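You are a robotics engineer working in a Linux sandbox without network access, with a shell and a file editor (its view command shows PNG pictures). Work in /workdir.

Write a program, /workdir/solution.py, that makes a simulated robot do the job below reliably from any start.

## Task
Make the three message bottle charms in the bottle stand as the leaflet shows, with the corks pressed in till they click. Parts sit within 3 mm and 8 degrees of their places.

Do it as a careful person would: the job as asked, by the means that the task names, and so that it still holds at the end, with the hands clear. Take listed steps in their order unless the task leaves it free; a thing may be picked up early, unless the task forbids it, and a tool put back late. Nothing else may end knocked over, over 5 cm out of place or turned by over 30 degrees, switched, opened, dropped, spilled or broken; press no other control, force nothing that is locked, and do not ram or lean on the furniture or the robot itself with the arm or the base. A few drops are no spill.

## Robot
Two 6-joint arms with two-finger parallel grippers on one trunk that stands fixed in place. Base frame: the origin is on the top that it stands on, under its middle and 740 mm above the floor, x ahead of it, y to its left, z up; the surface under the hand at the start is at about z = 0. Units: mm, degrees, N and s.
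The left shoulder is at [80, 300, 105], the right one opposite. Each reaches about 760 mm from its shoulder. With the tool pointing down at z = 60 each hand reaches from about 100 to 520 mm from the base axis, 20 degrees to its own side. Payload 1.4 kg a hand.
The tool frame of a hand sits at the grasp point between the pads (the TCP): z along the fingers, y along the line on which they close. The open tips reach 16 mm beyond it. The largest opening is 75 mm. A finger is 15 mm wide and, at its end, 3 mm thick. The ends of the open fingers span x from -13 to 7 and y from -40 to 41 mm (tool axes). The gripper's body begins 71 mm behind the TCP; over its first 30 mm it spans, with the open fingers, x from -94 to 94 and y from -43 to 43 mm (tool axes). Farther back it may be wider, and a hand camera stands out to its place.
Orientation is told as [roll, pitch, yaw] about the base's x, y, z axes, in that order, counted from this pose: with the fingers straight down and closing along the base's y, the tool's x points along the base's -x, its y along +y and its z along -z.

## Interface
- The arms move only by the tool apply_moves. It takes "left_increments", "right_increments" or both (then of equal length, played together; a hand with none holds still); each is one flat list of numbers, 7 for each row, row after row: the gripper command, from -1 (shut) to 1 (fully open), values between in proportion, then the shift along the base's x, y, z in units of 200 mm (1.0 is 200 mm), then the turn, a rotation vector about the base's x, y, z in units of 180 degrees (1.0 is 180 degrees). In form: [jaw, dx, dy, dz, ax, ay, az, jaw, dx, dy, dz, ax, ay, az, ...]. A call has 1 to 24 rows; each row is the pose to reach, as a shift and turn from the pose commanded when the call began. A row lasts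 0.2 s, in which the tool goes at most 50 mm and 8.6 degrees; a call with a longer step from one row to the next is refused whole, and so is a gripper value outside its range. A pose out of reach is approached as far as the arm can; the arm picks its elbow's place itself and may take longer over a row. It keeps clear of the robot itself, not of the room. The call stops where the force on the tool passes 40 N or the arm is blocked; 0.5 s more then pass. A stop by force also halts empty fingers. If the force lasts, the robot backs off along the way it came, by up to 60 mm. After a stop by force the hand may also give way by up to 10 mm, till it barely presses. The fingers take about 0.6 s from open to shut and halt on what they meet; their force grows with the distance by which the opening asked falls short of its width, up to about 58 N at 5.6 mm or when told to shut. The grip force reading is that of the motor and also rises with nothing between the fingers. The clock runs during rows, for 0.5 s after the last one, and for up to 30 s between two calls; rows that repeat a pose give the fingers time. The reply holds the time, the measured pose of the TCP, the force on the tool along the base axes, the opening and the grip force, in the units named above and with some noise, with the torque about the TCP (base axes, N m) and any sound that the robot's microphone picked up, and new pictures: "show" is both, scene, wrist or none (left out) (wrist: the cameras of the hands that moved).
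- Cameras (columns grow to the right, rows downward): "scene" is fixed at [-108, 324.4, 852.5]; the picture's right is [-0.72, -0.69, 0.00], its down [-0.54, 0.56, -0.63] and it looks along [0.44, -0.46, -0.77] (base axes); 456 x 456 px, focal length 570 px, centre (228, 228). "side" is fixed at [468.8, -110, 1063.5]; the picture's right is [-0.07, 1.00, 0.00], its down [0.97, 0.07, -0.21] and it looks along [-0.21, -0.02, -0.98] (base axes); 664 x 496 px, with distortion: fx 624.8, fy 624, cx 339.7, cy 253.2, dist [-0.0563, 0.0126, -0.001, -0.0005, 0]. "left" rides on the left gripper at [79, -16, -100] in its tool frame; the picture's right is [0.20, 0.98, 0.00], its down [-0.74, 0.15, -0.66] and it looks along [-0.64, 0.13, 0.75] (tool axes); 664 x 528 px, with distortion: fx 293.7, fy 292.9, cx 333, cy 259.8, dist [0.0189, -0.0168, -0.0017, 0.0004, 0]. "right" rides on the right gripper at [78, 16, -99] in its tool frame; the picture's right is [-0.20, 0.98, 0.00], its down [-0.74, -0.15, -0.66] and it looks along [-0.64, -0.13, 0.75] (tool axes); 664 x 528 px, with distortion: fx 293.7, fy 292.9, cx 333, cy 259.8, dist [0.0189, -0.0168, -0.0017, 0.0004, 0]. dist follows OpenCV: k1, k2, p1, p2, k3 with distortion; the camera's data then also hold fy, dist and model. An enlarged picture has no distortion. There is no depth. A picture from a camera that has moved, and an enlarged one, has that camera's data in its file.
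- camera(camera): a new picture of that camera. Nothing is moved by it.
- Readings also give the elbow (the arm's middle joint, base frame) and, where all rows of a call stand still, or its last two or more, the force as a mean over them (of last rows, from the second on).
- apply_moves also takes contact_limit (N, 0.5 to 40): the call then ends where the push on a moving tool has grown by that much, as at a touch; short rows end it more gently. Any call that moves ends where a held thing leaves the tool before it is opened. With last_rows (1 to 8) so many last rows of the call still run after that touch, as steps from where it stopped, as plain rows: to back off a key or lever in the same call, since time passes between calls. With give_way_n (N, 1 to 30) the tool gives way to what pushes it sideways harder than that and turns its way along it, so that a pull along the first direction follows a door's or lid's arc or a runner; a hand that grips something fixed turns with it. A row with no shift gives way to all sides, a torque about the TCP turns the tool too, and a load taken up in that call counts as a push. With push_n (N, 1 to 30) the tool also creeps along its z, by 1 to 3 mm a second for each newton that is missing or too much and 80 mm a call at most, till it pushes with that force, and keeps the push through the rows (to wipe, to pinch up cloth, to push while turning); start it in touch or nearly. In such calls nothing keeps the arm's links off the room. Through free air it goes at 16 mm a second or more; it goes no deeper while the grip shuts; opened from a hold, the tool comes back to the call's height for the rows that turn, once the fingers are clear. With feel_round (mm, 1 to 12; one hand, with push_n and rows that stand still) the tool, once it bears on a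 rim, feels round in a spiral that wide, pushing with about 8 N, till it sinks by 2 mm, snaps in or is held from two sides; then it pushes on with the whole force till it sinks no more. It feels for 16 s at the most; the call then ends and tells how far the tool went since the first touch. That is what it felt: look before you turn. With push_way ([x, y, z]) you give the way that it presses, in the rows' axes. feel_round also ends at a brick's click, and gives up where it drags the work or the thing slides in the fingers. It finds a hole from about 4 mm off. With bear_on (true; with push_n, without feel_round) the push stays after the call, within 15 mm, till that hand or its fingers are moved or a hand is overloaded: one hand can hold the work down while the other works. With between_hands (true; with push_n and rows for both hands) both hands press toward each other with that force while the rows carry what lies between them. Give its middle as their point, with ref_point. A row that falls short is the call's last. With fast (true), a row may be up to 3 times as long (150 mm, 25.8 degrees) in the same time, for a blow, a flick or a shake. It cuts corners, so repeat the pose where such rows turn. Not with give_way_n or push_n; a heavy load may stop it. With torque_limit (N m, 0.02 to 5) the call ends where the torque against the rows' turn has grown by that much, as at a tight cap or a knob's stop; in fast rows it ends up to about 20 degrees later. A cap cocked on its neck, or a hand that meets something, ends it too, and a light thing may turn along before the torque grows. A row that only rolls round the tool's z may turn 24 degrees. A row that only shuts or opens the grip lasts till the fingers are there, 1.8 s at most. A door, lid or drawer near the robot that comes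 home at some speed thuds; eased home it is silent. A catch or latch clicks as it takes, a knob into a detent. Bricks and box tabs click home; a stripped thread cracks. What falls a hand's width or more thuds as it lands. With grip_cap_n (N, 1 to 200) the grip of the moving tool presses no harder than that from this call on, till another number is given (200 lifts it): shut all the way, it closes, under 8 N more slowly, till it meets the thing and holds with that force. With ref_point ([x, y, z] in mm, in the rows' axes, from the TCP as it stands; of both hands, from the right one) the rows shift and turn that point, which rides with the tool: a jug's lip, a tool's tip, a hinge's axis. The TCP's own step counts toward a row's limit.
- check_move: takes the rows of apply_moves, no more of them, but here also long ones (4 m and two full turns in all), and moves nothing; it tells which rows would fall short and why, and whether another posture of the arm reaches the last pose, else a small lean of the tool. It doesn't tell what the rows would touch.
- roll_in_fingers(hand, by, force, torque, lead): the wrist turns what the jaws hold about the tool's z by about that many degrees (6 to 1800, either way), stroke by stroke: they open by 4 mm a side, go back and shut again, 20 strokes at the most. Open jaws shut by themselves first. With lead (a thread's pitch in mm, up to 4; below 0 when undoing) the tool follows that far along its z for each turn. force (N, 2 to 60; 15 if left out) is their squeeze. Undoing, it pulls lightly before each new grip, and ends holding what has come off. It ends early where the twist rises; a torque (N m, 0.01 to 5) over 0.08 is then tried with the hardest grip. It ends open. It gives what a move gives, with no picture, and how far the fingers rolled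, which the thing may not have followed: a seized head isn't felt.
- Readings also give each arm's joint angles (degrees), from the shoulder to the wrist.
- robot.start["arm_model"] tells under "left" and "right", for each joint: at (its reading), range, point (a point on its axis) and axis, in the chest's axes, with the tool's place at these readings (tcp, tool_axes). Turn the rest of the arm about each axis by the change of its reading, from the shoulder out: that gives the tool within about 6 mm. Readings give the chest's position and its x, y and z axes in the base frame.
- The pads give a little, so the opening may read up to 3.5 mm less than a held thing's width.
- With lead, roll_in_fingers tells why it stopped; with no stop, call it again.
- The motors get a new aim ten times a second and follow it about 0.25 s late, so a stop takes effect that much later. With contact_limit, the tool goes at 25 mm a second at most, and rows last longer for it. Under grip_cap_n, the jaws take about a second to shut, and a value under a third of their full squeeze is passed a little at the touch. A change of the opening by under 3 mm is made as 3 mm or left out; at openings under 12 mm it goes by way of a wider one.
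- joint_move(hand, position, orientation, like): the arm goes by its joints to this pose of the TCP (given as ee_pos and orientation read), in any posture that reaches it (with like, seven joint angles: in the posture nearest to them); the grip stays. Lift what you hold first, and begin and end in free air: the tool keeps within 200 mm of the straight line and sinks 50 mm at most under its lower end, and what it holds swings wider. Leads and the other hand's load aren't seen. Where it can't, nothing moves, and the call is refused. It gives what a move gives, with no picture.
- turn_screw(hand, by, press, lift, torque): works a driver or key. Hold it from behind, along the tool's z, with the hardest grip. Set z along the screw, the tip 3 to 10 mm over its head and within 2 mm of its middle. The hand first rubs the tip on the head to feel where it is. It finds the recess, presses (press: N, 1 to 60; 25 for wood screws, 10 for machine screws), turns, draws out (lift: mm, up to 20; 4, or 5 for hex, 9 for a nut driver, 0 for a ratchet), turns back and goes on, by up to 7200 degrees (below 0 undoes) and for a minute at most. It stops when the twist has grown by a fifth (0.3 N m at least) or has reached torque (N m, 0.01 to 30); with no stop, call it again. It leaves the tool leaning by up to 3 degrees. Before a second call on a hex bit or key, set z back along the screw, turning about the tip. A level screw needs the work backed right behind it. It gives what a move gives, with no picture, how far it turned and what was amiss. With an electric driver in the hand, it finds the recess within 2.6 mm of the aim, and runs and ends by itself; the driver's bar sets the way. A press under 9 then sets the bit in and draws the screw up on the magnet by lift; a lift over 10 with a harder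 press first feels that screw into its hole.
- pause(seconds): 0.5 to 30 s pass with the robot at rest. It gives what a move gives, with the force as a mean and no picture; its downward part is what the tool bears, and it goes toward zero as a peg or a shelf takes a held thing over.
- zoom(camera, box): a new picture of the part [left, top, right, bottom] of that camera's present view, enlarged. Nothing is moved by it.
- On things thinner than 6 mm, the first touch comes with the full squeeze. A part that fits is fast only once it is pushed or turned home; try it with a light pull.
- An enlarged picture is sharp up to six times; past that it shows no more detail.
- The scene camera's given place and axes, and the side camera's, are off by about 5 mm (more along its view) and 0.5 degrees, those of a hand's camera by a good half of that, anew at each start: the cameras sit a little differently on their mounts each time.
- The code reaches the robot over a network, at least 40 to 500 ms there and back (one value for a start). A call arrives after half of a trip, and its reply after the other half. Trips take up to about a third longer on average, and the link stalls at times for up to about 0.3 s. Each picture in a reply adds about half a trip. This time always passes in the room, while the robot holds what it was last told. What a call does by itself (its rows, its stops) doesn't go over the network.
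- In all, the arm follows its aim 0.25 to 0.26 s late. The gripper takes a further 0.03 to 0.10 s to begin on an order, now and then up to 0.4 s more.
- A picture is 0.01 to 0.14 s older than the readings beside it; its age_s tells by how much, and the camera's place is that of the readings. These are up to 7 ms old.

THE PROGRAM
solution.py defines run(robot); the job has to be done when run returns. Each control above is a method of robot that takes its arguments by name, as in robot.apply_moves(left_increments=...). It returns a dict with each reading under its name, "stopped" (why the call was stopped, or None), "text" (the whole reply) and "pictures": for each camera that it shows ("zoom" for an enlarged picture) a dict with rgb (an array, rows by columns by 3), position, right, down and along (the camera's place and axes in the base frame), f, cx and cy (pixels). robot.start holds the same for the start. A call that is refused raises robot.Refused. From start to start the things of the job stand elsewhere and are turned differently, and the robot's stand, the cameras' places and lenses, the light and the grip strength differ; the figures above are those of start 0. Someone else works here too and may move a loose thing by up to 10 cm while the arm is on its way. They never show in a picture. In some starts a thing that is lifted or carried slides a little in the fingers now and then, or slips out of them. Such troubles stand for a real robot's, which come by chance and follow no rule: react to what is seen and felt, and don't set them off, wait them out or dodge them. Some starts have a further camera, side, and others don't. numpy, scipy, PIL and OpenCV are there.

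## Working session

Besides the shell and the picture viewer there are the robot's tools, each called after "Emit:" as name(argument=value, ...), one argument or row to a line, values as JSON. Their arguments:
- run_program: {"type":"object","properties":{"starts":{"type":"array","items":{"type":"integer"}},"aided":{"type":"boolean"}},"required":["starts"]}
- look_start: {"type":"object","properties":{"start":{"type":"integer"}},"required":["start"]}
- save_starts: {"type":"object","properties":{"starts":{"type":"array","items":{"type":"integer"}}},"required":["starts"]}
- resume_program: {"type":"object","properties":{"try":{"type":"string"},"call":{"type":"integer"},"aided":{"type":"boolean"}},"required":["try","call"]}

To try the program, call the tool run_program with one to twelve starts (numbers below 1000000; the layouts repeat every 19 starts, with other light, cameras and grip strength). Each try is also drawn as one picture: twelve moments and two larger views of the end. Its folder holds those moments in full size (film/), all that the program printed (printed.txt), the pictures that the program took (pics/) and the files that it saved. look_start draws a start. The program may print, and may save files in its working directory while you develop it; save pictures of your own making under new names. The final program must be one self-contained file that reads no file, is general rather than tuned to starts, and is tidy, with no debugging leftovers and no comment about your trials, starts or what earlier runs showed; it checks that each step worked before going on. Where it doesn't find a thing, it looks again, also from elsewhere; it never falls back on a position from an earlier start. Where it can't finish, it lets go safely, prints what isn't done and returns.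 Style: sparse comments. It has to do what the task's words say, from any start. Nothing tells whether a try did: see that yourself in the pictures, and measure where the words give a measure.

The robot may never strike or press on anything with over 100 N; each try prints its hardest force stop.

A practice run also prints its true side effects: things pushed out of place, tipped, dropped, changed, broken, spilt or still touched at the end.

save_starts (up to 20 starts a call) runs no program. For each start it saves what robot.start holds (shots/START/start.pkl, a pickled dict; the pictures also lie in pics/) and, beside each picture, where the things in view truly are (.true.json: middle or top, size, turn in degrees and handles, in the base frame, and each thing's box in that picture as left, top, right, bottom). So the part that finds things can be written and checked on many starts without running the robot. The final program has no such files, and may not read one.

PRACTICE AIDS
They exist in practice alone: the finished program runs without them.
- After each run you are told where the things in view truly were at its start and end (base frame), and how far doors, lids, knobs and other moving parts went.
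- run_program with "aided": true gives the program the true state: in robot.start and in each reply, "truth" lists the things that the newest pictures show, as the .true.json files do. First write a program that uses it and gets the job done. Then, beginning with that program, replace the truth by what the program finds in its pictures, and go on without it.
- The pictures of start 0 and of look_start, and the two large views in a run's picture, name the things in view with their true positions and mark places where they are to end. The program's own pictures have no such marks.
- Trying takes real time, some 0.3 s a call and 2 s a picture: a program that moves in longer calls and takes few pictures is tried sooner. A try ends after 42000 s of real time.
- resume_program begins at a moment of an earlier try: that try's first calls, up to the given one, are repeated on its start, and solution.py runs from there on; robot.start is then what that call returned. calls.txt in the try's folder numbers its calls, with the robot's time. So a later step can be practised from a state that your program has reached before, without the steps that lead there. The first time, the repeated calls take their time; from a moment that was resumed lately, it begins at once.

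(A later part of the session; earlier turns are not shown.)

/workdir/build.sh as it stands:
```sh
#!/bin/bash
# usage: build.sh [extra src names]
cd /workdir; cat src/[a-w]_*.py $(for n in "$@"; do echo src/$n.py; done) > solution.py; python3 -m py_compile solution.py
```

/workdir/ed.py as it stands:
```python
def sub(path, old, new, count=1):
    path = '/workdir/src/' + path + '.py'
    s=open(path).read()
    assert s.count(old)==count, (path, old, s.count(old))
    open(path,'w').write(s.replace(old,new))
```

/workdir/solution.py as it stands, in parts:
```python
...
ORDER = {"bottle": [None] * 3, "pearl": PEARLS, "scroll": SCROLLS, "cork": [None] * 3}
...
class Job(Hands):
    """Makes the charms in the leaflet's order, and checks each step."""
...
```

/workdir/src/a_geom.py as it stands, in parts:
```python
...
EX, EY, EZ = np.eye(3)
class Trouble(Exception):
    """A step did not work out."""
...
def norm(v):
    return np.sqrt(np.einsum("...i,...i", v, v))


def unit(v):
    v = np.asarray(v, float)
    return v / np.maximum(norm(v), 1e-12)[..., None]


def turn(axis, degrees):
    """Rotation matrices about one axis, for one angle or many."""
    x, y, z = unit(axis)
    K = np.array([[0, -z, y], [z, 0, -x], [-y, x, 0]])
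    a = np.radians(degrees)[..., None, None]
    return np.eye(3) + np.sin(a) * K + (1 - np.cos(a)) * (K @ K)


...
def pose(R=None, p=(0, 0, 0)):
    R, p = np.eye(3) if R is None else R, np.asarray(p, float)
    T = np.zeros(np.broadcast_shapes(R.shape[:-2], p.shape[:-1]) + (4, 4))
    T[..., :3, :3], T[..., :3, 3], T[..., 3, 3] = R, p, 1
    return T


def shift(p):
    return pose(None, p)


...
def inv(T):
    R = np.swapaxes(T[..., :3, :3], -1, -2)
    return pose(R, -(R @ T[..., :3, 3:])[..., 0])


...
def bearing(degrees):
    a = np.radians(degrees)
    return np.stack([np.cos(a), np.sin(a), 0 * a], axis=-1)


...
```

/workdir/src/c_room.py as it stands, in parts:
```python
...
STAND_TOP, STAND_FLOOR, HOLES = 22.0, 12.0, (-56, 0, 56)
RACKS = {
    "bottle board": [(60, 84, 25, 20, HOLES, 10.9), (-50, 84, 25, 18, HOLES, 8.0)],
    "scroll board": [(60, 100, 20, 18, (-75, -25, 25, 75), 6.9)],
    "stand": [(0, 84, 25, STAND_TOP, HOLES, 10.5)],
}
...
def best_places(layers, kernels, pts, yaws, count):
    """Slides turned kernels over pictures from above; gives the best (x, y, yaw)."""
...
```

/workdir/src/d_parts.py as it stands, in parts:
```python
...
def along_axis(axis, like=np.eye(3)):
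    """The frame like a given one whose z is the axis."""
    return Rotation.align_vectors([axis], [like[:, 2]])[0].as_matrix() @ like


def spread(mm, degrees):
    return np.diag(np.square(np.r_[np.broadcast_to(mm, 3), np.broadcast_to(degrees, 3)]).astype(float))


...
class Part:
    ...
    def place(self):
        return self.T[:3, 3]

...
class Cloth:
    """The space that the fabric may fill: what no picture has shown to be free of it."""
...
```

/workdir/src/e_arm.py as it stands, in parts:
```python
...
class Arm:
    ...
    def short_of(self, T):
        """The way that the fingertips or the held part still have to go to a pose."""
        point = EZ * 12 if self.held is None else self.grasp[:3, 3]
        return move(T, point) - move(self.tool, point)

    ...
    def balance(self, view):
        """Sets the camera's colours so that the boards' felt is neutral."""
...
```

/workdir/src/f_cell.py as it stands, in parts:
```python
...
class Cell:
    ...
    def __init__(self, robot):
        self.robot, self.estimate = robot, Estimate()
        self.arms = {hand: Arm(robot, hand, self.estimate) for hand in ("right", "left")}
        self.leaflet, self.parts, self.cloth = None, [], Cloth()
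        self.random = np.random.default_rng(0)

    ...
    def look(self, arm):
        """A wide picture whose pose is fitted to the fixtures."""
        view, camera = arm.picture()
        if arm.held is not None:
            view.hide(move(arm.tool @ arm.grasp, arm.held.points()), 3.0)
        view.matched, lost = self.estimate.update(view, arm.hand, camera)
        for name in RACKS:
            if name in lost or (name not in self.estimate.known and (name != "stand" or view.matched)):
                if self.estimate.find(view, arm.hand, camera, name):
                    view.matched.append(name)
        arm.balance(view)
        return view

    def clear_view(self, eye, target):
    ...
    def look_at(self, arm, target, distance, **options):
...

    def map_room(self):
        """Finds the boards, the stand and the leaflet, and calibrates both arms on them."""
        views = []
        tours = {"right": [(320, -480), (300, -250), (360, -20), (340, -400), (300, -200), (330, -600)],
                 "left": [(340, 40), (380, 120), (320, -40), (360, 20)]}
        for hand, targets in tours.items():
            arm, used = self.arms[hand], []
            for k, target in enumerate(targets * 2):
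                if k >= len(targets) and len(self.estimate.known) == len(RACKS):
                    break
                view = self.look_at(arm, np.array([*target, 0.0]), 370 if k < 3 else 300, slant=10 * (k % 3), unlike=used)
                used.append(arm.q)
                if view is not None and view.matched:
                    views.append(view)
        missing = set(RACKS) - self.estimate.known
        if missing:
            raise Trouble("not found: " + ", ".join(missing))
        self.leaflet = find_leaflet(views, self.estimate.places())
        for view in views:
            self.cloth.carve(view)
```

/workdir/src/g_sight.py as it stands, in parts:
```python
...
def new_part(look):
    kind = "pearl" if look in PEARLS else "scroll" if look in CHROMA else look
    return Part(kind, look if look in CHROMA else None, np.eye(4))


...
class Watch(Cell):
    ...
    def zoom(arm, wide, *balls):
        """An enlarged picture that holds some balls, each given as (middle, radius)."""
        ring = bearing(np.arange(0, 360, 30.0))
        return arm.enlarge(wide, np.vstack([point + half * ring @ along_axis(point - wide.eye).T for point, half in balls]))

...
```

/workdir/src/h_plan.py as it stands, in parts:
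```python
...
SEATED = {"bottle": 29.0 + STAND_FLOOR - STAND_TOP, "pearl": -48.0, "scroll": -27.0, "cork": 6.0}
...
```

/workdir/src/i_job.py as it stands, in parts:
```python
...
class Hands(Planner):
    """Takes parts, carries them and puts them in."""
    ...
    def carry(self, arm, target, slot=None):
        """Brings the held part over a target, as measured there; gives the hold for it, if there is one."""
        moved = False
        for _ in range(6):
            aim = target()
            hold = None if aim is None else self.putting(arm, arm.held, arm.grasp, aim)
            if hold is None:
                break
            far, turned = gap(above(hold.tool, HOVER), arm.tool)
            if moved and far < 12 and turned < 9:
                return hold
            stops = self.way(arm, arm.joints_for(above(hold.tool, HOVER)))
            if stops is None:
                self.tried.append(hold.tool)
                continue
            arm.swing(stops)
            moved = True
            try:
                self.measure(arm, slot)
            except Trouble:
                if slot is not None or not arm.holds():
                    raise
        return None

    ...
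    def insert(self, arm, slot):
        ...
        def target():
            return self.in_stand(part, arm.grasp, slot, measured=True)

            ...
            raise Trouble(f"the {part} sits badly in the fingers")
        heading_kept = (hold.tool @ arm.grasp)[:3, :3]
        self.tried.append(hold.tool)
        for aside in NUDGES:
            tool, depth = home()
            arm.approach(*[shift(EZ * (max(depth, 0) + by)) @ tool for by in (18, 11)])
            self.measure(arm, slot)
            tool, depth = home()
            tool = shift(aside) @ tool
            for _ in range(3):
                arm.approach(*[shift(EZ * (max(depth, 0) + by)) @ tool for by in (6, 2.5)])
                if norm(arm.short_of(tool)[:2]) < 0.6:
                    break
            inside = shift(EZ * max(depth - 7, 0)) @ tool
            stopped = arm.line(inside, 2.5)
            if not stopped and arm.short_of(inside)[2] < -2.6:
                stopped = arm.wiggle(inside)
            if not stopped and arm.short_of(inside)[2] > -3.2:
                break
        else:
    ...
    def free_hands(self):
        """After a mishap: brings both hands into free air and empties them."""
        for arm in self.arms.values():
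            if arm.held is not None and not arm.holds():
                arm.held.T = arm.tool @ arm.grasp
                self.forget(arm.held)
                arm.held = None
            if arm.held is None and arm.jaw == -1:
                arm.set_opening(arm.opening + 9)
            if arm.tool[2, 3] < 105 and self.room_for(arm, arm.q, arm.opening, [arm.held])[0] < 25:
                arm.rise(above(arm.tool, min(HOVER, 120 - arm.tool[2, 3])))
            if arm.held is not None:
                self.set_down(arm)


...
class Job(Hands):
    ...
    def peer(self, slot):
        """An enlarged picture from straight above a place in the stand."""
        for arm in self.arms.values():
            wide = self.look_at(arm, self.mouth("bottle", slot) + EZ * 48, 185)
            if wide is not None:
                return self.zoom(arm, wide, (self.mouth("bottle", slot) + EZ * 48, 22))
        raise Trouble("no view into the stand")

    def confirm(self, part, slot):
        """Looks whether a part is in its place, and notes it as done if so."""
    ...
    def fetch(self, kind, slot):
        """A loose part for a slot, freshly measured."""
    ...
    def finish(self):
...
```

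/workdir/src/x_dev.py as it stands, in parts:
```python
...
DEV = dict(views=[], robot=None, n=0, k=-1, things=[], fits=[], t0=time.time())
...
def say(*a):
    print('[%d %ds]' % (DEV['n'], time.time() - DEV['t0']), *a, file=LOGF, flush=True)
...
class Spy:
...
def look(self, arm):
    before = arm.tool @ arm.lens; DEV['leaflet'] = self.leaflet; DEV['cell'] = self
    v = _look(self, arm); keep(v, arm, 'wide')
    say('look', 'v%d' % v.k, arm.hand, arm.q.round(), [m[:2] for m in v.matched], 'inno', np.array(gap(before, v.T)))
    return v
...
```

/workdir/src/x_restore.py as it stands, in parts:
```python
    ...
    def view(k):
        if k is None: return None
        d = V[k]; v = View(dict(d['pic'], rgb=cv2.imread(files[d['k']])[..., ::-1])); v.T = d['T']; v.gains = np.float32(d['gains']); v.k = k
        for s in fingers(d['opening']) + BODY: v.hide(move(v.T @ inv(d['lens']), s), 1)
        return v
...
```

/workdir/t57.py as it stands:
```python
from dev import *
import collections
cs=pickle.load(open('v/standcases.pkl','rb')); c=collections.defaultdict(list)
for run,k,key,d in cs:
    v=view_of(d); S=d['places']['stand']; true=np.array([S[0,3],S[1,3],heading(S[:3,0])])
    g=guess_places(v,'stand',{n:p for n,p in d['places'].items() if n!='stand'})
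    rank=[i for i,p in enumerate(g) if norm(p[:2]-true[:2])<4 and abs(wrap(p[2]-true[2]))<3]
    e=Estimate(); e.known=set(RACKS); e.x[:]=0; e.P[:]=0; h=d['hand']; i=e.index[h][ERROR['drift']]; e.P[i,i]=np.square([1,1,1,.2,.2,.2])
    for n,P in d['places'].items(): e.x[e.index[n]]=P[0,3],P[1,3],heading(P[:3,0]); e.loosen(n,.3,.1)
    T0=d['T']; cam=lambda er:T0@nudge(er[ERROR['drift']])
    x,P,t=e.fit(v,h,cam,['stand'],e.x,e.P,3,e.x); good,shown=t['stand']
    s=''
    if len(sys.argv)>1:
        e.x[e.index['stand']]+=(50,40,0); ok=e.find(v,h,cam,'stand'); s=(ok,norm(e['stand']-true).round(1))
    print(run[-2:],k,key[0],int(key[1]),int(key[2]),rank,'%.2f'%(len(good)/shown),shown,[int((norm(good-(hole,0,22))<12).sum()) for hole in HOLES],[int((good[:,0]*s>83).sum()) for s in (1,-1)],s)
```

```bash
cd /workdir && python3 - <<'E'
from ed import sub
sub('c_room', '''        def holes(yaw):
            d = around[:, :, None] - np.outer(HOLES, bearing(yaw))
            ring = (unit(d) * np.exp(-0.5 * ((norm(d) - 10.5) / 1.8) ** 2)[..., None]).sum(2)
            return ring[..., 0], ring[..., 1]

        return best_places((gx * weight, gy * weight), holes, pts, np.arange(-180, 0, 2.0), 4)
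''', '''        def top_edges(yaw):
            own = around @ turn(EZ, yaw)
            holes = norm(own[:, :, None] - np.outer(HOLES, EX)).min(2) - 10.5
            sides = (RACKS[name][0][1:3] - np.abs(own[..., :2])).min(-1)
            return np.gradient(np.tanh(holes / 2) + 0.6 * np.tanh(sides / 2))[::-1]

        return best_places((gx * weight, gy * weight), top_edges, pts, np.arange(-180, 0, 2.0), 4)
''')
sub('c_room', '''                whole = all((norm(good - (hole, 0, STAND_TOP)) < 12).sum() >= 7 for hole in HOLES)
''', '''                rims = [(norm(good - (hole, 0, STAND_TOP)) < 12).sum() for hole in HOLES]
                ends = [(good[:, 0] * way > 83).sum() for way in (1, -1)]
                whole = min(rims) >= 7 or (name in self.known and min(ends) >= 4 and sum(rims) >= 10)
''')
E
python3 t57.py 1 | sed -E 's/\[[0-9]+, [0-9]+, [0-9]+\] \[[0-9]+, [0-9]+\] //; s/np.float64//' | awk '{printf "%s | ", $0; if (NR%3==0) print ""}'
```

```text
77 3 0 0 0 [0] 0.99 154 (True, (0.4)) | 77 5 0 0 0 [0] 0.90 166 (True, (0.6)) | 77 37 0 0 1 [0] 0.65 167 (True, (0.2)) | 
77 39 0 0 1 [0] 0.56 183 (True, (0.4)) | 77 43 1 0 0 [0] 0.70 166 (True, (0.3)) | 77 47 1 0 1 [0] 0.59 195 (True, (0.2)) | 
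77 49 1 0 1 [0] 0.55 195 (True, (0.3)) | 77 51 2 0 1 [0] 0.77 225 (True, (0.2)) | 77 57 2 0 1 [0] 0.54 195 (True, (0.4)) | 
77 67 3 0 1 [0] 0.69 154 (True, (0.0)) | 77 69 3 0 1 [0] 0.70 152 (True, (0.2)) | 77 123 3 0 0 [0] 0.55 166 (True, (1.0)) | 
77 127 3 0 0 [0] 0.47 194 (True, (0.3)) | 77 145 3 1 1 [0] 0.51 154 (True, (0.1)) | 77 147 3 1 1 [0] 0.66 202 (True, (0.2)) | 
77 168 3 1 0 [] 0.77 79 (False, (64.0)) | 77 173 3 1 0 [1] 0.51 207 (True, (0.1)) | 81 2 0 0 0 [0] 0.95 145 (True, (0.2)) | 
81 4 0 0 0 [0] 0.94 144 (True, (0.3)) | 81 41 0 0 1 [0] 0.69 195 (True, (0.1)) | 81 43 0 0 1 [0] 0.62 193 (True, (0.2)) | 
81 45 1 0 1 [0] 0.87 234 (True, (0.2)) | 81 51 1 0 1 [0] 0.62 194 (True, (0.1)) | 81 55 2 0 1 [0] 0.84 219 (False, (64.0)) | 
81 64 2 0 1 [] 0.46 151 (False, (64.0)) | 81 78 3 0 1 [0] 0.74 154 (True, (0.1)) | 81 80 3 0 1 [0] 0.57 195 (True, (0.2)) | 
81 169 3 1 1 [0] 0.59 154 (False, (64.0)) | 81 171 3 1 1 [0] 0.55 146 (False, (64.0)) | 81 175 3 1 0 [] 0.85 99 (False, (64.0)) | 
84 1 0 0 0 [0] 0.97 124 (True, (0.1)) | 84 3 0 0 0 [0] 0.99 154 (True, (0.4)) | 84 40 0 0 1 [0] 0.67 195 (True, (0.2)) | 
84 42 0 0 1 [0] 0.63 195 (True, (0.2)) | 84 44 1 0 1 [0] 0.88 200 (True, (0.3)) | 84 51 1 0 1 [0] 0.48 190 (True, (0.5)) | 
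84 61 2 0 0 [] 0.49 175 (False, (64.0)) | 84 63 2 0 0 [] 0.47 157 (False, (64.0)) | 84 77 3 0 1 [0] 0.71 154 (True, (0.1)) | 
84 79 3 0 1 [0] 0.70 153 (True, (0.1)) | 84 85 3 0 0 [0] 0.54 202 (True, (0.5)) | 84 133 3 0 0 [0] 0.74 122 (True, (0.1)) | 
84 149 3 1 1 [0] 0.60 154 (True, (0.1)) | 84 151 3 1 1 [0] 0.75 228 (False, (64.0)) | 87 2 0 0 0 [0] 0.95 154 (True, (0.2)) | 
87 3 0 0 0 [0] 0.88 121 (True, (0.2)) | 87 44 0 0 1 [0] 0.63 195 (True, (0.2)) | 87 46 0 0 1 [0] 0.59 195 (False, (64.0)) | 
87 48 1 0 1 [0] 0.83 218 (True, (0.2)) | 87 54 1 0 1 [0] 0.56 195 (True, (0.2)) | 87 75 3 0 1 [0] 0.75 154 (True, (0.1)) | 
87 77 3 0 1 [0] 0.71 154 (True, (0.1)) | 87 91 3 0 0 [0] 0.72 248 (True, (0.5)) | 87 151 3 1 0 [] 0.52 42 (False, (64.0)) | 
87 161 3 1 1 [0] 0.51 154 (False, (64.0)) | 87 163 3 1 1 [0] 0.55 149 (False, (64.0)) | 70 3 0 0 0 [0] 0.99 144 (True, (0.1)) | 
70 5 0 0 0 [0] 0.89 158 (True, (0.6)) | 70 40 0 0 1 [0] 0.56 195 (True, (0.4)) | 70 42 0 0 1 [0] 0.49 195 (False, (64.0)) | 
70 52 1 0 0 [0] 0.55 193 (True, (0.4)) | 70 56 1 0 1 [] 0.44 125 (False, (64.0)) | 70 68 1 0 1 [0] 0.83 150 (True, (0.2)) | 
70 91 3 0 1 [0] 0.79 214 (False, (64.0)) | 70 97 3 0 1 [0] 0.72 152 (True, (0.1)) | 70 123 3 0 0 [0] 0.83 245 (True, (0.9)) | 
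70 187 3 1 1 [0] 0.67 137 (False, (64.0)) | 70 189 3 1 1 [0] 0.53 144 (True, (0.5)) | 74 1 0 0 0 [0] 0.99 112 (True, (0.2)) | 
74 3 0 0 0 [0] 0.98 154 (True, (0.4)) | 74 81 1 0 1 [0] 0.51 195 (True, (0.4)) | 74 83 1 0 1 [0] 0.49 195 (False, (64.0)) | 
74 91 2 0 1 [0] 0.72 153 (True, (0.0)) | 74 93 2 0 1 [0] 0.52 192 (True, (0.1)) | 74 101 3 0 1 [0] 0.70 154 (True, (0.1)) | 
74 103 3 0 1 [0] 0.67 153 (True, (0.1)) | 74 157 3 0 0 [0] 0.63 125 (False, (64.0)) | 74 171 3 0 0 [0] 0.47 204 (True, (0.3)) | 
74 195 3 1 0 [0] 0.48 205 (True, (0.5)) | 74 199 3 1 1 [1] 0.56 136 (False, (64.0)) | 74 201 3 1 1 [0] 0.57 132 (False, (64.0)) | 
```

```bash
cd /workdir && python3 - <<'E'
from ed import sub
sub('f_cell', '''        self.leaflet, self.parts, self.cloth = None, [], Cloth()
''', '''        self.leaflet, self.parts, self.cloth, self.astray = None, [], Cloth(), set()
''')
sub('f_cell', '''        arm.balance(view)
        return view
''', '''        self.astray = self.astray.union(lost).difference(view.matched)
        arm.balance(view)
        return view
''')
sub('f_cell', '''    def map_room(self):''', '''    def seek_stand(self, arm):
        """Looks from higher up for a stand that did not show in its place."""
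        middle, used = self.estimate.place("stand")[:3, 3], []
        for distance, slant in ((290, 0), (290, 25), (350, 10), (250, 35), (320, 35), (380, 20)):
            self.look_at(arm, middle, distance, slant=slant, unlike=used)
            used.append(arm.q)
            if "stand" not in self.astray:
                return
        raise Trouble("the stand was not found again")

    def map_room(self):''')
sub('i_job', '''        moved = False
        for _ in range(6):
            aim = target()
''', '''        moved, stand_sure = False, slot is None
        for _ in range(7):
            if "stand" in self.astray and not stand_sure:
                self.seek_stand(arm)
                stand_sure = True
            aim = target()
''')
sub('i_job', '''            tool = shift(aside) @ tool
''', '''            tool = shift(aside) @ tool
            if norm(arm.short_of(tool)[:2]) > 12:
                raise Trouble(f"the {part} is not over its place any more")
''')
sub('i_job', '''        for arm in self.arms.values():
            wide = self.look_at(arm, self.mouth("bottle", slot) + EZ * 48, 185)
            if wide is not None:
                return self.zoom(arm, wide, (self.mouth("bottle", slot) + EZ * 48, 22))
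        raise''', '''        for hand in ("right", "right", "left", "left"):
            arm, mouth = self.arms[hand], self.mouth("bottle", slot)
            wide = self.look_at(arm, mouth + EZ * 48, 185)
            if wide is not None and "stand" in self.astray:
                self.seek_stand(arm)
            elif wide is not None and norm(self.mouth("bottle", slot) - mouth) < 8:
                return self.zoom(arm, wide, (mouth + EZ * 48, 22))
        raise''')
s=open('src/x_dev.py').read()
s=s.replace("[m[:2] for m in v.matched], 'inno'", "[m[:2] for m in v.matched], *(['ASTRAY', self.astray] if self.astray else []), 'inno'")
open('src/x_dev.py','w').write(s)
E
sed -n '/def confirm/,/def fetch/p' src/i_job.py
```

```text
    def confirm(self, part, slot):
        """Looks whether a part is in its place, and notes it as done if so."""
        part.T = pose(along_axis(EZ, part.T[:3, :3]), self.mouth(part.kind, slot) + EZ * SEATED[part.kind])
        part.P = spread(1.0, 1.5)
        view = self.peer(slot)
        if part.kind in ("bottle", "cork"):
            there = self.follow_up(part, view) and norm((part.place - self.mouth(part.kind, slot))[:2]) < 2
        else:
            there = part.shows_inside(view)
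        if not there:
            self.forget(part)
            raise Trouble(f"the {part} is not in the stand")
        self.seat(part)
        part.home, self.installed[part.kind, slot] = slot, part

    def fetch(self, kind, slot):
```

```bash
cd /workdir && python3 - <<'E'
from ed import sub
sub('i_job', '''        part.T = pose(along_axis(EZ, part.T[:3, :3]), self.mouth(part.kind, slot) + EZ * SEATED[part.kind])
        part.P = spread(1.0, 1.5)
        view = self.peer(slot)
''', '''        view = self.peer(slot)
        part.T = pose(along_axis(EZ, part.T[:3, :3]), self.mouth(part.kind, slot) + EZ * SEATED[part.kind])
        part.P = spread(1.0, 1.5)
''')
sub('i_job', '''        """A loose part for a slot, freshly measured."""''', '''        """A loose part for a slot, freshly measured, or None."""''')
sub('i_job', '''        raise Trouble(f"no loose {new_part(look)} was found")
''', '''        return None
''')
sub('i_job', '''        part, failures = self.fetch(kind, slot), len(self.tried)
''', '''        part, failures = self.fetch(kind, slot), len(self.tried)
        if part is None and kind in ("bottle", "cork"):
            raise Trouble(f"no loose {kind} was found")
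        if part is None:
            # It may have dropped into its bottle.
            self.parts.append(new_part(ORDER[kind][slot]))
            return self.confirm(self.parts[-1], slot)
''')
E
cat peers.py; sed -n 400,520p src/d_parts.py
```

```text
from dev import *
import re
def peers(pattern):
    for run in sorted(glob.glob('runs/'+pattern)):
        if not os.path.exists(run+'/views.pkl'): continue
        V=load(os.path.basename(run))
        for l in open(run+'/log.txt'):
            m=re.search(r'PEER (\d) v(\d+) slant \d+ (.*)',l)
            if m and int(m[2])<len(V):
                d=V[int(m[2])]; yield os.path.basename(run),int(m[1]),eval(m[3]),d
if __name__=='__main__':
    ims=[]
    for run,slot,have,d in peers(sys.argv[1]):
        if len(have)>2: continue
        v=view_of(d); mouth=move(d['places']['stand'],(HOLES[slot],0,70))
        p=Patch(v,mouth,14,5); im=bgr(p)[:140,:140].copy(); ims.append(label(im,'%s s%d n%d'%(run[9:],slot,len(have))))
    while len(ims)%9: ims.append(ims[0]*0)
    cv2.imwrite('v/a.png',np.vstack([np.hstack(ims[k:k+9]) for k in range(0,len(ims),9)]))
        patch = Patch(view, move(self.T, EZ * EYELET_Z), 7, 10.0)
        brass = patch.layers("brass", 0.12)[..., 3]
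        around, yaws, scores = np.radians(np.arange(0, 360, 10))[:, None], np.arange(0, 180, 1.5), []
        for yaw in yaws:
            loop = move(self.T, EZ * EYELET_Z + EYELET_RADIUS * (np.cos(around) * bearing(yaw) + np.sin(around) * EZ))
            drawn = np.zeros(patch.size, np.float32)
            cv2.polylines(drawn, [np.round(patch.pixels(loop) * 16).astype(np.int32)], True, 1.0, 13, cv2.LINE_8, 4)
            scores.append(2 * cv2.matchTemplate(brass, drawn[15:-15, 15:-15], cv2.TM_CCORR).max() / (drawn.sum() + brass.sum()))
        scores = np.array(scores)
        weight = np.maximum(scores - (0.85 * scores.max() + 0.15 * scores.min()), 0)
        return self.T @ pose(turn(EZ, heading(weight @ bearing(2 * yaws)) / 2)), scores.max()


# ---------------------------------------------------------------- spotting parts

def summits(image, least, apart):
    """Row and column of the local maxima, highest first."""
    top = np.argwhere((image >= cv2.dilate(image, np.ones((apart, apart)))) & (image > least))
    kept = []
    for at in top[np.argsort(-image[tuple(top.T)])][:200]:
        if all(norm(at - other) > apart * 0.7 for other in kept):
            kept.append(at)
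    return kept[:12]


def cloth_mask(view):
    """Where the floral fabric is in a wide picture."""
    pink = (likeness(shades(view.rgb, view.gains, "pink"), "pink") > 0.5).astype(np.uint8) * view.free
    count, labels, stats, centres = cv2.connectedComponentsWithStats(pink)
    per_pixel = (view.eye[2] / view.f) ** 2
    mask = np.isin(labels, [k for k in range(1, count) if stats[k, 4] * per_pixel > 700]).astype(np.uint8)
    return cv2.morphologyEx(mask, cv2.MORPH_CLOSE, cv2.getStructuringElement(cv2.MORPH_ELLIPSE, (13, 13)))


def cloth_moved(before, after, point):
    """Whether the fabric's outline round a point differs between two pictures from about the same place."""
    span = np.arange(-90, 91, 1.5)
    pts, seen, masks = (point * (1, 1, 0) + grid(span, span, [12])).reshape(len(span), -1, 3), True, []
    for view in (before, after):
        masks.append(sample(ndimage.binary_fill_holes(cloth_mask(view)).astype(np.uint8), view.pixels(pts)))
        seen = seen & view.sees(view.pixels(pts))
    change = ((masks[0] != masks[1]) & seen).astype(np.uint8)
    return cv2.morphologyEx(change, cv2.MORPH_OPEN, np.ones((6, 6))).sum() * 1.5 ** 2 > 350


class Cloth:
    """The space that the fabric may fill: what no picture has shown to be free of it."""
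    LOW, STEP, SIZE = np.array([100.0, -750.0, 3.0]), 6.0, (100, 210, 13)

    def __init__(self):
        self.cells = self.LOW + self.STEP * grid(*map(np.arange, self.SIZE))
        self.pro, self.con, self.field = np.zeros(len(self.cells)), np.zeros(len(self.cells)), None

    def carve(self, view):
        uv = view.pixels(self.cells)
        k = np.flatnonzero(view.sees(uv) & (unit(self.cells - view.eye)[:, 2] < -0.45))
        j, i = np.round(uv[k]).astype(int).T
        inside = cv2.dilate(cloth_mask(view), np.ones((3, 3)))[i, j]
        self.pro[k] += inside
        self.con[k] += 1 - inside
        self.field = None

    def extend(self, point):
        """Notes that some of the fabric was let go of over a point."""
        k = (norm((self.cells - point)[:, :2]) < 14) & (self.cells[:, 2] < 16)
        self.pro[k], self.con[k], self.field = 12, 0, None

    def distance(self, pts):
        if self.field is None:
            filled = np.cumprod((self.pro > 4 * self.con).reshape(self.SIZE), axis=2) > 0
            self.field = np.full(self.SIZE, 99.0)
            if filled.any():
                self.field = self.STEP * (ndimage.distance_transform_edt(~filled) - ndimage.distance_transform_edt(filled))
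                self.field -= np.sign(self.field) * self.STEP / 2
        at = (pts - self.LOW) / self.STEP
        above = np.maximum(at[:, 2] - self.SIZE[2] + 1, 0) * self.STEP
        return ndimage.map_coordinates(self.field, at.T, order=1, mode="nearest") + above


def bars(glass, cloth):
    """For each pixel of a picture from above, how well a lying bottle fits there, and its direction."""
    span, size = np.arange(-36, 37.0, 2), glass.shape[::-1]
    around, yaws, scores = np.dstack([*np.meshgrid(span, span), np.zeros((37, 37))]), np.arange(0, 180, 7.5), []
    glass, maybe = (cv2.resize(image.astype(np.float32), None, fx=0.5, fy=0.5, interpolation=cv2.INTER_AREA)
                    for image in (glass, glass + 0.25 * cloth))
    for yaw in yaws:
        x, y, _ = np.abs(np.moveaxis(around @ turn(EZ, yaw), -1, 0))
        bar, beside = (x < 25) & (y < 7), (x < 36) & (y < 15) & ((x > 28) | (y > 10))
        scores.append(cv2.filter2D(maybe, -1, np.float32(bar / bar.sum())) - cv2.filter2D(glass, -1, np.float32(beside / beside.sum())))
    return cv2.resize(np.max(scores, axis=0), size), cv2.resize(yaws[np.argmax(scores, axis=0)], size, interpolation=cv2.INTER_NEAREST)


def spot(view, looks, middle, half):
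    """Places round a point of a wide picture that may show a part: (strength, look, point, direction of its length)."""
    low = np.maximum(middle[:2] - half, (90, -860))
    high = np.maximum(np.minimum(middle[:2] + half, (720, 420)), low + 80)
    rgb, valid, pts = view.from_above(low, high, 1.0, 15.0)
    valid &= (norm(pts - view.eye) < 540) & (unit(pts - view.eye)[..., 2] < -0.52)
    shade = {bright: shades(rgb, view.gains, name) for bright, name in ((True, "pink"), (False, None))}
    cloth = sample(cv2.dilate(cloth_mask(view), np.ones((5, 5))), view.pixels(pts)) > 0
    found = []
    for look in looks:
        own = (likeness(shade[look in CHROMA], look) * (valid & ~cloth)).astype(np.float32)
        if look == "bottle":
            best, yaws = bars(own, cloth)
            found += [(best[i, j], look, pts[i, j], bearing(yaws[i, j])) for i, j in summits(best * valid, 0.3, 17)]
        else:
            blob = cv2.GaussianBlur(own, (0, 0), 3.5) - 0.5 * cv2.GaussianBlur(own, (0, 0), 12)
            found += [(blob[i, j], look, pts[i, j], None) for i, j in summits(blob, 0.45 if look == "cork" else 0.22, 17)]
    if "bottle" in looks:
        rgb, valid, pts = view.from_above(low, high, 1.0, 62.0)
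        light = np.log(rgb[..., 2] + 4)

        def at(offset):
            return cv2.warpAffine(light, np.c_[np.eye(2), -offset[:2]], light.shape[::-1], borderMode=cv2.BORDER_REPLICATE)

        ring = sum(np.clip(at(9.3 * d) - np.maximum(at(6.3 * d), at(12.3 * d)), -0.1, 0.2) for d in bearing(np.arange(0, 360, 22.5))) / 3.2
        ring *= valid & (norm(pts - view.eye) < 500) & (unit(pts - view.eye)[..., 2] < -0.6)
        found += [(ring[i, j] + 0.2, "bottle", pts[i, j], EZ) for i, j in summits(ring, 0.35, 17)]
    return sorted(found, key=lambda item: -item[0])
```

```bash
cd /workdir && cat > src/x_inj.py <<'E'

_run = run
def run(robot):
    rng = np.random.default_rng(int(abs(robot.start['right_ee_pos'][1]) * 10))
    todo = {('bottle', int(rng.integers(3))), (('pearl', 'scroll')[rng.integers(2)], int(rng.integers(3))), ('cork', int(rng.integers(3)))}
    def bump(cell):
        before = cell.estimate.place('stand'); d = np.r_[bearing(rng.uniform(-50, 50) + 180 * rng.integers(2))[:2] * rng.uniform(30, 70), rng.uniform(-8, 8)]
        cell.estimate.x[cell.estimate.index['stand']] += d; say('BUMP', d.round())
        for p in cell.parts:
            if p.home is not None: p.T = cell.estimate.place('stand') @ inv(before) @ p.T
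    _insert = Hands.insert
    def insert(self, arm, slot):
        if (arm.held.kind, slot) in todo: todo.remove((arm.held.kind, slot)); bump(self)
        _insert(self, arm, slot)
    Hands.insert = insert
    _align = Job.align
    def align(self, slot):
        if slot == 1 and not DEV.get('bumped'): DEV['bumped'] = 1; bump(self)
        _align(self, slot)
    Job.align = align
    try: _run(Spy(robot))
    finally: say('END'); finish()
E
./build.sh x_dev x_inj
```

```text
(no output)
```

Emit:
run_program(
  starts=[88,89,90,91,92,93,94],
  aided=true,
)

```text
start 88: the program ran to its end; ended at 880 s after 604 calls; force stops 0; side effects: none; picture: runs/030_start88/film.png
truly, at the start (base frame, mm): charm bottle middle [522.0, 102.0, 10.0], turned 86.0 degrees; pink glass pearl middle [352.0, -471.0, 15.0], turned -132.0 degrees; blue paper scroll middle [331.0, -385.0, 23.0], turned 23.0 degrees; charm bottle middle [433.0, -44.0, 37.0], turned -27.0 degrees; yellow glass pearl middle [493.0, -501.0, 7.0], turned -91.0 degrees; green paper scroll middle [337.0, -347.0, 23.0], turned -164.0 degrees; charm bottle middle [325.0, -50.0, 37.0], turned -59.0 degrees; teal glass pearl middle [418.0, -553.0, 15.0], turned 109.0 degrees; red paper scroll middle [435.0, -473.0, 23.0], turned -140.0 degrees; cork stopper middle [418.0, 179.0, 18.0], turned -114.0 degrees; cork stopper middle [355.0, 144.0, 18.0], turned -53.0 degrees; cork stopper middle [462.0, 77.0, 18.0], turned -99.0 degrees; floral fabric middle [387.0, 330.0, 24.0], its own corners [[320.0, 420.0, 5.0], [261.0, 324.0, 0.0], [400.0, 241.0, 26.0], [510.0, 243.0, 1.0]], 23% lying open; black glass pearl middle [299.0, -419.0, 18.0], turned -91.0 degrees; scroll board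 middle [348.0, -444.0, 9.0], turned -91.0 degrees; purple paper scroll middle [408.0, -470.0, 23.0], turned -91.0 degrees
truly, at the end (base frame, mm): charm bottle middle [316.0, -252.0, 41.0], turned 37.0 degrees; pink glass pearl middle [317.0, -141.0, 22.0], turned -60.0 degrees; blue paper scroll middle [316.0, -141.0, 43.0], turned 83.0 degrees; charm bottle middle [317.0, -196.0, 41.0], turned -43.0 degrees; yellow glass pearl middle [317.0, -195.0, 22.0], turned -55.0 degrees; green paper scroll middle [317.0, -197.0, 43.0], turned -139.0 degrees; charm bottle middle [317.0, -141.0, 41.0], turned -74.0 degrees; red paper scroll middle [316.0, -252.0, 43.0], turned -99.0 degrees; cork stopper middle [316.0, -252.0, 76.0], turned 91.0 degrees; cork stopper middle [317.0, -196.0, 76.0], turned 89.0 degrees; cork stopper middle [317.0, -141.0, 76.0], turned 87.0 degrees; black glass pearl middle [298.0, -418.0, 18.0], turned -91.0 degrees; bottle stand middle [317.0, -197.0, 11.0], turned -90.0 degrees; floral fabric middle [387.0, 330.0, 24.0], its own corners [[320.0, 420.0, 5.0], [261.0, 324.0, 0.0], [400.0, 241.0, 26.0], [510.0, 243.0, 1.0]], 23% lying open; scroll board middle [348.0, -444.0, 9.0], turned -91.0 degrees
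fabric 34 True

start 89: the program ran to its end; ended at 1238 s after 848 calls; force stops 0; side effects: none; picture: runs/030_start89/film.png
truly, at the start (base frame, mm): charm bottle middle [420.0, -13.0, 10.0], turned 89.0 degrees; pink glass pearl middle [223.0, -369.0, 7.0], turned -2.0 degrees; blue paper scroll middle [271.0, -566.0, 23.0], turned 58.0 degrees; charm bottle middle [382.0, 181.0, 10.0], turned 179.0 degrees; yellow glass pearl middle [288.0, -461.0, 15.0], turned 153.0 degrees; green paper scroll middle [225.0, -415.0, 23.0], turned 165.0 degrees; charm bottle middle [262.0, 120.0, 37.0], turned -113.0 degrees; teal glass pearl middle [240.0, -571.0, 15.0], turned -61.0 degrees; red paper scroll middle [237.0, -494.0, 23.0], turned -18.0 degrees; cork stopper middle [402.0, 86.0, 10.0], turned -101.0 degrees; cork stopper middle [466.0, -57.0, 10.0], turned 8.0 degrees; cork stopper middle [209.0, 125.0, 18.0], turned 39.0 degrees; bottle charm leaflet middle [521.0, -321.0, 133.0], turned -91.0 degrees; floral fabric middle [288.0, 280.0, 22.0], its own corners [[221.0, 371.0, 5.0], [161.0, 274.0, 0.0], [300.0, 191.0, 23.0], [410.0, 196.0, 1.0]], 23% lying open; bottle stand middle [217.0, -247.0, 11.0], turned -90.0 degrees; purple paper scroll middle [317.0, -527.0, 23.0], turned -90.0 degrees
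truly, at the end (base frame, mm): charm bottle middle [218.0, -303.0, 41.0], turned 158.0 degrees; pink glass pearl middle [217.0, -190.0, 22.0], turned 128.0 degrees; blue paper scroll middle [218.0, -191.0, 43.0], turned 144.0 degrees; charm bottle middle [218.0, -247.0, 41.0], turned -129.0 degrees; yellow glass pearl middle [217.0, -246.0, 22.0], turned 174.0 degrees; green paper scroll middle [217.0, -248.0, 43.0], turned 170.0 degrees; charm bottle middle [217.0, -191.0, 41.0], turned -172.0 degrees; teal glass pearl middle [218.0, -302.0, 21.0], turned -66.0 degrees; red paper scroll middle [217.0, -305.0, 43.0], turned 8.0 degrees; cork stopper middle [218.0, -303.0, 76.0], turned 87.0 degrees; cork stopper middle [217.0, -191.0, 76.0], turned -89.0 degrees; cork stopper middle [218.0, -247.0, 76.0], turned 88.0 degrees; floral fabric middle [300.0, 271.0, 21.0], its own corners [[222.0, 371.0, 5.0], [157.0, 274.0, 0.0], [336.0, 156.0, 24.0], [437.0, 199.0, 1.0]], 26% lying open; bottle stand middle [217.0, -247.0, 11.0], turned -90.0 degrees; bottle charm leaflet middle [521.0, -321.0, 133.0], turned -91.0 degrees; black glass pearl middle [207.0, -477.0, 18.0], turned -90.0 degrees
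T174 install bottle 1 the bottle sits badly in the fingers
fabric 10 False
fabric 7 True
T271 install bottle 2 the bottle did not stay where it was set down
T755 install cork 2 the stand was not found again
T786 install cork 2 the stand was not found again

start 90: the program ran to its end; ended at 1330 s after 780 calls; force stops 0; side effects: none; picture: runs/030_start90/film.png
truly, at the start (base frame, mm): charm bottle middle [417.0, -26.0, 10.0], turned -88.0 degrees; pink glass pearl middle [192.0, -452.0, 15.0], turned 63.0 degrees; blue paper scroll middle [289.0, -589.0, 23.0], turned -18.0 degrees; charm bottle middle [374.0, -101.0, 37.0], turned 17.0 degrees; yellow glass pearl middle [347.0, -644.0, 15.0], turned -59.0 degrees; green paper scroll middle [351.0, -513.0, 23.0], turned 6.0 degrees; charm bottle middle [349.0, 136.0, 10.0], turned 169.0 degrees; teal glass pearl middle [257.0, -485.0, 15.0], turned 93.0 degrees; red paper scroll middle [379.0, -535.0, 23.0], turned -84.0 degrees; cork stopper middle [340.0, -233.0, 10.0], turned -78.0 degrees; cork stopper middle [459.0, 58.0, 10.0], turned 10.0 degrees; cork stopper middle [238.0, -203.0, 10.0], turned -91.0 degrees; black glass pearl middle [207.0, -527.0, 18.0], turned -90.0 degrees; scroll board middle [257.0, -552.0, 9.0], turned -90.0 degrees; floral fabric middle [287.0, 230.0, 23.0], its own corners [[220.0, 320.0, 5.0], [161.0, 224.0, 0.0], [297.0, 142.0, 24.0], [409.0, 142.0, 2.0]], 22% lying open; purple paper scroll middle [317.0, -577.0, 23.0], turned -90.0 degrees
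truly, at the end (base frame, mm): charm bottle middle [217.0, -297.0, 41.0], turned 21.0 degrees; pink glass pearl middle [218.0, -241.0, 22.0], turned 138.0 degrees; blue paper scroll middle [217.0, -240.0, 43.0], turned 39.0 degrees; charm bottle middle [217.0, -241.0, 41.0], turned -20.0 degrees; yellow glass pearl middle [218.0, -298.0, 22.0], turned -45.0 degrees; green paper scroll middle [216.0, -297.0, 43.0], turned 28.0 degrees; charm bottle middle [217.0, -353.0, 41.0], turned 66.0 degrees; teal glass pearl middle [217.0, -352.0, 22.0], turned 123.0 degrees; red paper scroll middle [218.0, -354.0, 43.0], turned -91.0 degrees; cork stopper middle [217.0, -297.0, 76.0], turned -92.0 degrees; cork stopper middle [217.0, -353.0, 76.0], turned -92.0 degrees; cork stopper middle [217.0, -241.0, 76.0], turned -88.0 degrees; floral fabric middle [287.0, 230.0, 23.0], its own corners [[220.0, 320.0, 5.0], [161.0, 224.0, 0.0], [296.0, 142.0, 24.0], [410.0, 142.0, 2.0]], 23% lying open; bottle stand middle [217.0, -297.0, 11.0], turned -90.0 degrees; bottle charm leaflet middle [526.0, -302.0, 133.0], turned -91.0 degrees
fabric 0 True
fabric 27 True
T412 install scroll 2 the stand was not found again
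T441 install scroll 2 the stand was not found again
T773 align 1 the stand was not found again
T775 align 2 the stand was not found again
T777 align 1 the stand was not found again
T779 align 2 the stand was not found again
Not done: the eyelet of the middle charm is askew.
Not done: the eyelet of the right charm is askew.

start 91: the program ran to its end; ended at 1072 s after 618 calls; force stops 0; side effects: none; picture: runs/030_start91/film.png
truly, at the start (base frame, mm): charm bottle middle [329.0, 154.0, 37.0], turned 102.0 degrees; pink glass pearl middle [398.0, -587.0, 7.0], turned 11.0 degrees; blue paper scroll middle [394.0, -313.0, 6.0], turned 0.0 degrees; yellow glass pearl middle [372.0, -505.0, 15.0], turned 161.0 degrees; green paper scroll middle [370.0, -379.0, 23.0], turned 45.0 degrees; charm bottle middle [518.0, 112.0, 10.0], turned 90.0 degrees; teal glass pearl middle [454.0, -404.0, 15.0], turned -55.0 degrees; red paper scroll middle [329.0, -344.0, 23.0], turned -27.0 degrees; cork stopper middle [483.0, 138.0, 10.0], turned 112.0 degrees; cork stopper middle [496.0, 45.0, 10.0], turned 26.0 degrees; cork stopper middle [345.0, 85.0, 18.0], turned -120.0 degrees; floral fabric middle [387.0, 330.0, 24.0], its own corners [[320.0, 420.0, 5.0], [261.0, 324.0, 0.0], [400.0, 241.0, 26.0], [510.0, 243.0, 1.0]], 23% lying open; bottle stand middle [317.0, -197.0, 11.0], turned -90.0 degrees; black glass pearl middle [307.0, -427.0, 18.0], turned -90.0 degrees; scroll board middle [357.0, -452.0, 9.0], turned -90.0 degrees; purple paper scroll middle [417.0, -477.0, 23.0], turned -90.0 degrees
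truly, at the end (base frame, mm): charm bottle middle [317.0, -197.0, 41.0], turned 76.0 degrees; pink glass pearl middle [317.0, -140.0, 22.0], turned 153.0 degrees; blue paper scroll middle [316.0, -141.0, 43.0], turned 21.0 degrees; charm bottle middle [317.0, -141.0, 41.0], turned 135.0 degrees; yellow glass pearl middle [317.0, -198.0, 22.0], turned -146.0 degrees; green paper scroll middle [317.0, -197.0, 43.0], turned 74.0 degrees; charm bottle middle [317.0, -253.0, 41.0], turned 42.0 degrees; teal glass pearl middle [317.0, -251.0, 22.0], turned -39.0 degrees; red paper scroll middle [318.0, -253.0, 43.0], turned -5.0 degrees; cork stopper middle [317.0, -253.0, 76.0], turned 90.0 degrees; cork stopper middle [317.0, -197.0, 76.0], turned -91.0 degrees; cork stopper middle [317.0, -141.0, 76.0], turned 86.0 degrees; floral fabric middle [387.0, 330.0, 24.0], its own corners [[320.0, 420.0, 5.0], [261.0, 324.0, 0.0], [400.0, 241.0, 26.0], [510.0, 243.0, 1.0]], 23% lying open; black glass pearl middle [307.0, -427.0, 18.0], turned -90.0 degrees; bottle stand middle [317.0, -197.0, 11.0], turned -90.0 degrees
T603 align 1 the stand was not found again

start 92: the program ran to its end; ended at 1022 s after 619 calls; force stops 0; side effects: none; picture: runs/030_start92/film.png
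truly, at the start (base frame, mm): charm bottle middle [539.0, 150.0, 10.0], turned -89.0 degrees; pink glass pearl middle [354.0, -515.0, 15.0], turned 86.0 degrees; blue paper scroll middle [324.0, -487.0, 23.0], turned -176.0 degrees; charm bottle middle [328.0, -59.0, 37.0], turned 165.0 degrees; yellow glass pearl middle [454.0, -583.0, 7.0], turned -40.0 degrees; green paper scroll middle [346.0, -390.0, 23.0], turned -26.0 degrees; charm bottle middle [320.0, 192.0, 29.0], turned -21.0 degrees; teal glass pearl middle [433.0, -525.0, 15.0], turned -134.0 degrees; red paper scroll middle [467.0, -339.0, 23.0], turned 36.0 degrees; cork stopper middle [472.0, 77.0, 18.0], turned -1.0 degrees; cork stopper middle [539.0, 78.0, 10.0], turned -136.0 degrees; cork stopper middle [382.0, -10.0, 18.0], turned 129.0 degrees; floral fabric middle [387.0, 330.0, 24.0], its own corners [[320.0, 420.0, 5.0], [261.0, 324.0, 0.0], [400.0, 241.0, 26.0], [510.0, 243.0, 1.0]], 23% lying open; black glass pearl middle [293.0, -407.0, 18.0], turned -89.0 degrees; scroll board middle [343.0, -431.0, 9.0], turned -89.0 degrees; purple paper scroll middle [404.0, -455.0, 23.0], turned -89.0 degrees
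truly, at the end (base frame, mm): charm bottle middle [317.0, -253.0, 41.0], turned -84.0 degrees; pink glass pearl middle [317.0, -140.0, 22.0], turned 156.0 degrees; blue paper scroll middle [317.0, -141.0, 43.0], turned -94.0 degrees; charm bottle middle [317.0, -141.0, 41.0], turned 161.0 degrees; yellow glass pearl middle [317.0, -196.0, 22.0], turned 126.0 degrees; green paper scroll middle [317.0, -198.0, 43.0], turned 10.0 degrees; charm bottle middle [317.0, -197.0, 41.0], turned -58.0 degrees; teal glass pearl middle [317.0, -254.0, 21.0], turned -102.0 degrees; red paper scroll middle [317.0, -252.0, 43.0], turned 54.0 degrees; cork stopper middle [317.0, -197.0, 76.0], turned 92.0 degrees; cork stopper middle [317.0, -253.0, 76.0], turned 88.0 degrees; cork stopper middle [317.0, -141.0, 76.0], turned 93.0 degrees; black glass pearl middle [293.0, -406.0, 18.0], turned -89.0 degrees; bottle stand middle [317.0, -197.0, 11.0], turned -90.0 degrees; floral fabric middle [387.0, 330.0, 24.0], its own corners [[320.0, 420.0, 5.0], [261.0, 324.0, 0.0], [400.0, 241.0, 26.0], [510.0, 243.0, 1.0]], 23% lying open; scroll board middle [343.0, -430.0, 9.0], turned -89.0 degrees

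start 93: the program ran to its end; ended at 959 s after 673 calls; force stops 0; side effects: none; picture: runs/030_start93/film.png
truly, at the start (base frame, mm): charm bottle middle [500.0, -47.0, 10.0], turned 90.0 degrees; pink glass pearl middle [449.0, -587.0, 7.0], turned 3.0 degrees; blue paper scroll middle [478.0, -372.0, 23.0], turned 0.0 degrees; charm bottle middle [456.0, -15.0, 37.0], turned 95.0 degrees; yellow glass pearl middle [466.0, -548.0, 15.0], turned -68.0 degrees; green paper scroll middle [386.0, -621.0, 15.0], turned 116.0 degrees; charm bottle middle [455.0, 70.0, 37.0], turned -106.0 degrees; teal glass pearl middle [367.0, -351.0, 15.0], turned -58.0 degrees; red paper scroll middle [496.0, -477.0, 15.0], turned 129.0 degrees; cork stopper middle [350.0, 33.0, 18.0], turned 39.0 degrees; cork stopper middle [414.0, -74.0, 18.0], turned -145.0 degrees; cork stopper middle [335.0, -62.0, 18.0], turned 96.0 degrees; floral fabric middle [387.0, 330.0, 24.0], its own corners [[320.0, 420.0, 5.0], [261.0, 324.0, 0.0], [400.0, 241.0, 26.0], [510.0, 243.0, 1.0]], 23% lying open; black glass pearl middle [307.0, -427.0, 18.0], turned -90.0 degrees; scroll board middle [357.0, -452.0, 9.0], turned -90.0 degrees; purple paper scroll middle [417.0, -477.0, 23.0], turned -90.0 degrees
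truly, at the end (base frame, mm): charm bottle middle [318.0, -254.0, 41.0], turned 136.0 degrees; pink glass pearl middle [317.0, -140.0, 22.0], turned 111.0 degrees; blue paper scroll middle [319.0, -142.0, 43.0], turned 42.0 degrees; charm bottle middle [318.0, -141.0, 41.0], turned 89.0 degrees; green paper scroll middle [317.0, -198.0, 43.0], turned -176.0 degrees; charm bottle middle [318.0, -197.0, 41.0], turned -125.0 degrees; teal glass pearl middle [317.0, -253.0, 22.0], turned -37.0 degrees; red paper scroll middle [318.0, -253.0, 43.0], turned 169.0 degrees; cork stopper middle [318.0, -254.0, 76.0], turned 87.0 degrees; cork stopper middle [318.0, -197.0, 76.0], turned -90.0 degrees; cork stopper middle [318.0, -141.0, 76.0], turned -89.0 degrees; bottle stand middle [317.0, -197.0, 11.0], turned -90.0 degrees; floral fabric middle [387.0, 330.0, 24.0], its own corners [[320.0, 420.0, 5.0], [261.0, 324.0, 0.0], [400.0, 241.0, 26.0], [510.0, 243.0, 1.0]], 23% lying open; scroll board middle [357.0, -452.0, 9.0], turned -90.0 degrees
T609 install cork 2 the cork sits badly in the fingers

start 94: the program ran to its end; ended at 1066 s after 657 calls; force stops 0; side effects: none; picture: runs/030_start94/film.png
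truly, at the start (base frame, mm): charm bottle middle [335.0, -146.0, 10.0], turned 178.0 degrees; pink glass pearl middle [202.0, -394.0, 15.0], turned 117.0 degrees; blue paper scroll middle [393.0, -374.0, 15.0], turned 6.0 degrees; charm bottle middle [382.0, 102.0, 10.0], turned -100.0 degrees; yellow glass pearl middle [255.0, -569.0, 15.0], turned 38.0 degrees; green paper scroll middle [375.0, -635.0, 15.0], turned -71.0 degrees; charm bottle middle [274.0, -93.0, 37.0], turned 88.0 degrees; teal glass pearl middle [238.0, -637.0, 7.0], turned -66.0 degrees; red paper scroll middle [319.0, -636.0, 15.0], turned 142.0 degrees; cork stopper middle [235.0, -18.0, 18.0], turned 19.0 degrees; cork stopper middle [205.0, -96.0, 18.0], turned 90.0 degrees; cork stopper middle [359.0, 55.0, 11.0], turned 4.0 degrees; bottle charm leaflet middle [523.0, -307.0, 133.0], turned -92.0 degrees; floral fabric middle [287.0, 280.0, 24.0], its own corners [[220.0, 370.0, 5.0], [161.0, 274.0, 0.0], [300.0, 191.0, 26.0], [410.0, 193.0, 1.0]], 23% lying open; bottle stand middle [217.0, -247.0, 11.0], turned -90.0 degrees; purple paper scroll middle [317.0, -527.0, 23.0], turned -90.0 degrees
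truly, at the end (base frame, mm): charm bottle middle [217.0, -247.0, 41.0], turned 4.0 degrees; pink glass pearl middle [218.0, -189.0, 22.0], turned -138.0 degrees; blue paper scroll middle [217.0, -191.0, 43.0], turned 117.0 degrees; charm bottle middle [217.0, -303.0, 41.0], turned -82.0 degrees; yellow glass pearl middle [218.0, -248.0, 22.0], turned 106.0 degrees; green paper scroll middle [216.0, -247.0, 43.0], turned -24.0 degrees; charm bottle middle [217.0, -190.0, 41.0], turned 72.0 degrees; teal glass pearl middle [216.0, -303.0, 22.0], turned 10.0 degrees; red paper scroll middle [218.0, -303.0, 43.0], turned 174.0 degrees; cork stopper middle [217.0, -247.0, 76.0], turned -91.0 degrees; cork stopper middle [217.0, -190.0, 76.0], turned 88.0 degrees; cork stopper middle [217.0, -303.0, 76.0], turned -88.0 degrees; floral fabric middle [287.0, 280.0, 24.0], its own corners [[220.0, 370.0, 5.0], [161.0, 274.0, 0.0], [300.0, 191.0, 26.0], [410.0, 193.0, 1.0]], 23% lying open; bottle stand middle [217.0, -247.0, 11.0], turned -90.0 degrees; bottle charm leaflet middle [523.0, -307.0, 133.0], turned -92.0 degrees; black glass pearl middle [207.0, -477.0, 18.0], turned -90.0 degrees
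T491 install cork 1 the cork sits badly in the fingers
T642 align 1 the stand was not found again
T646 align 2 the stand was not found again
```

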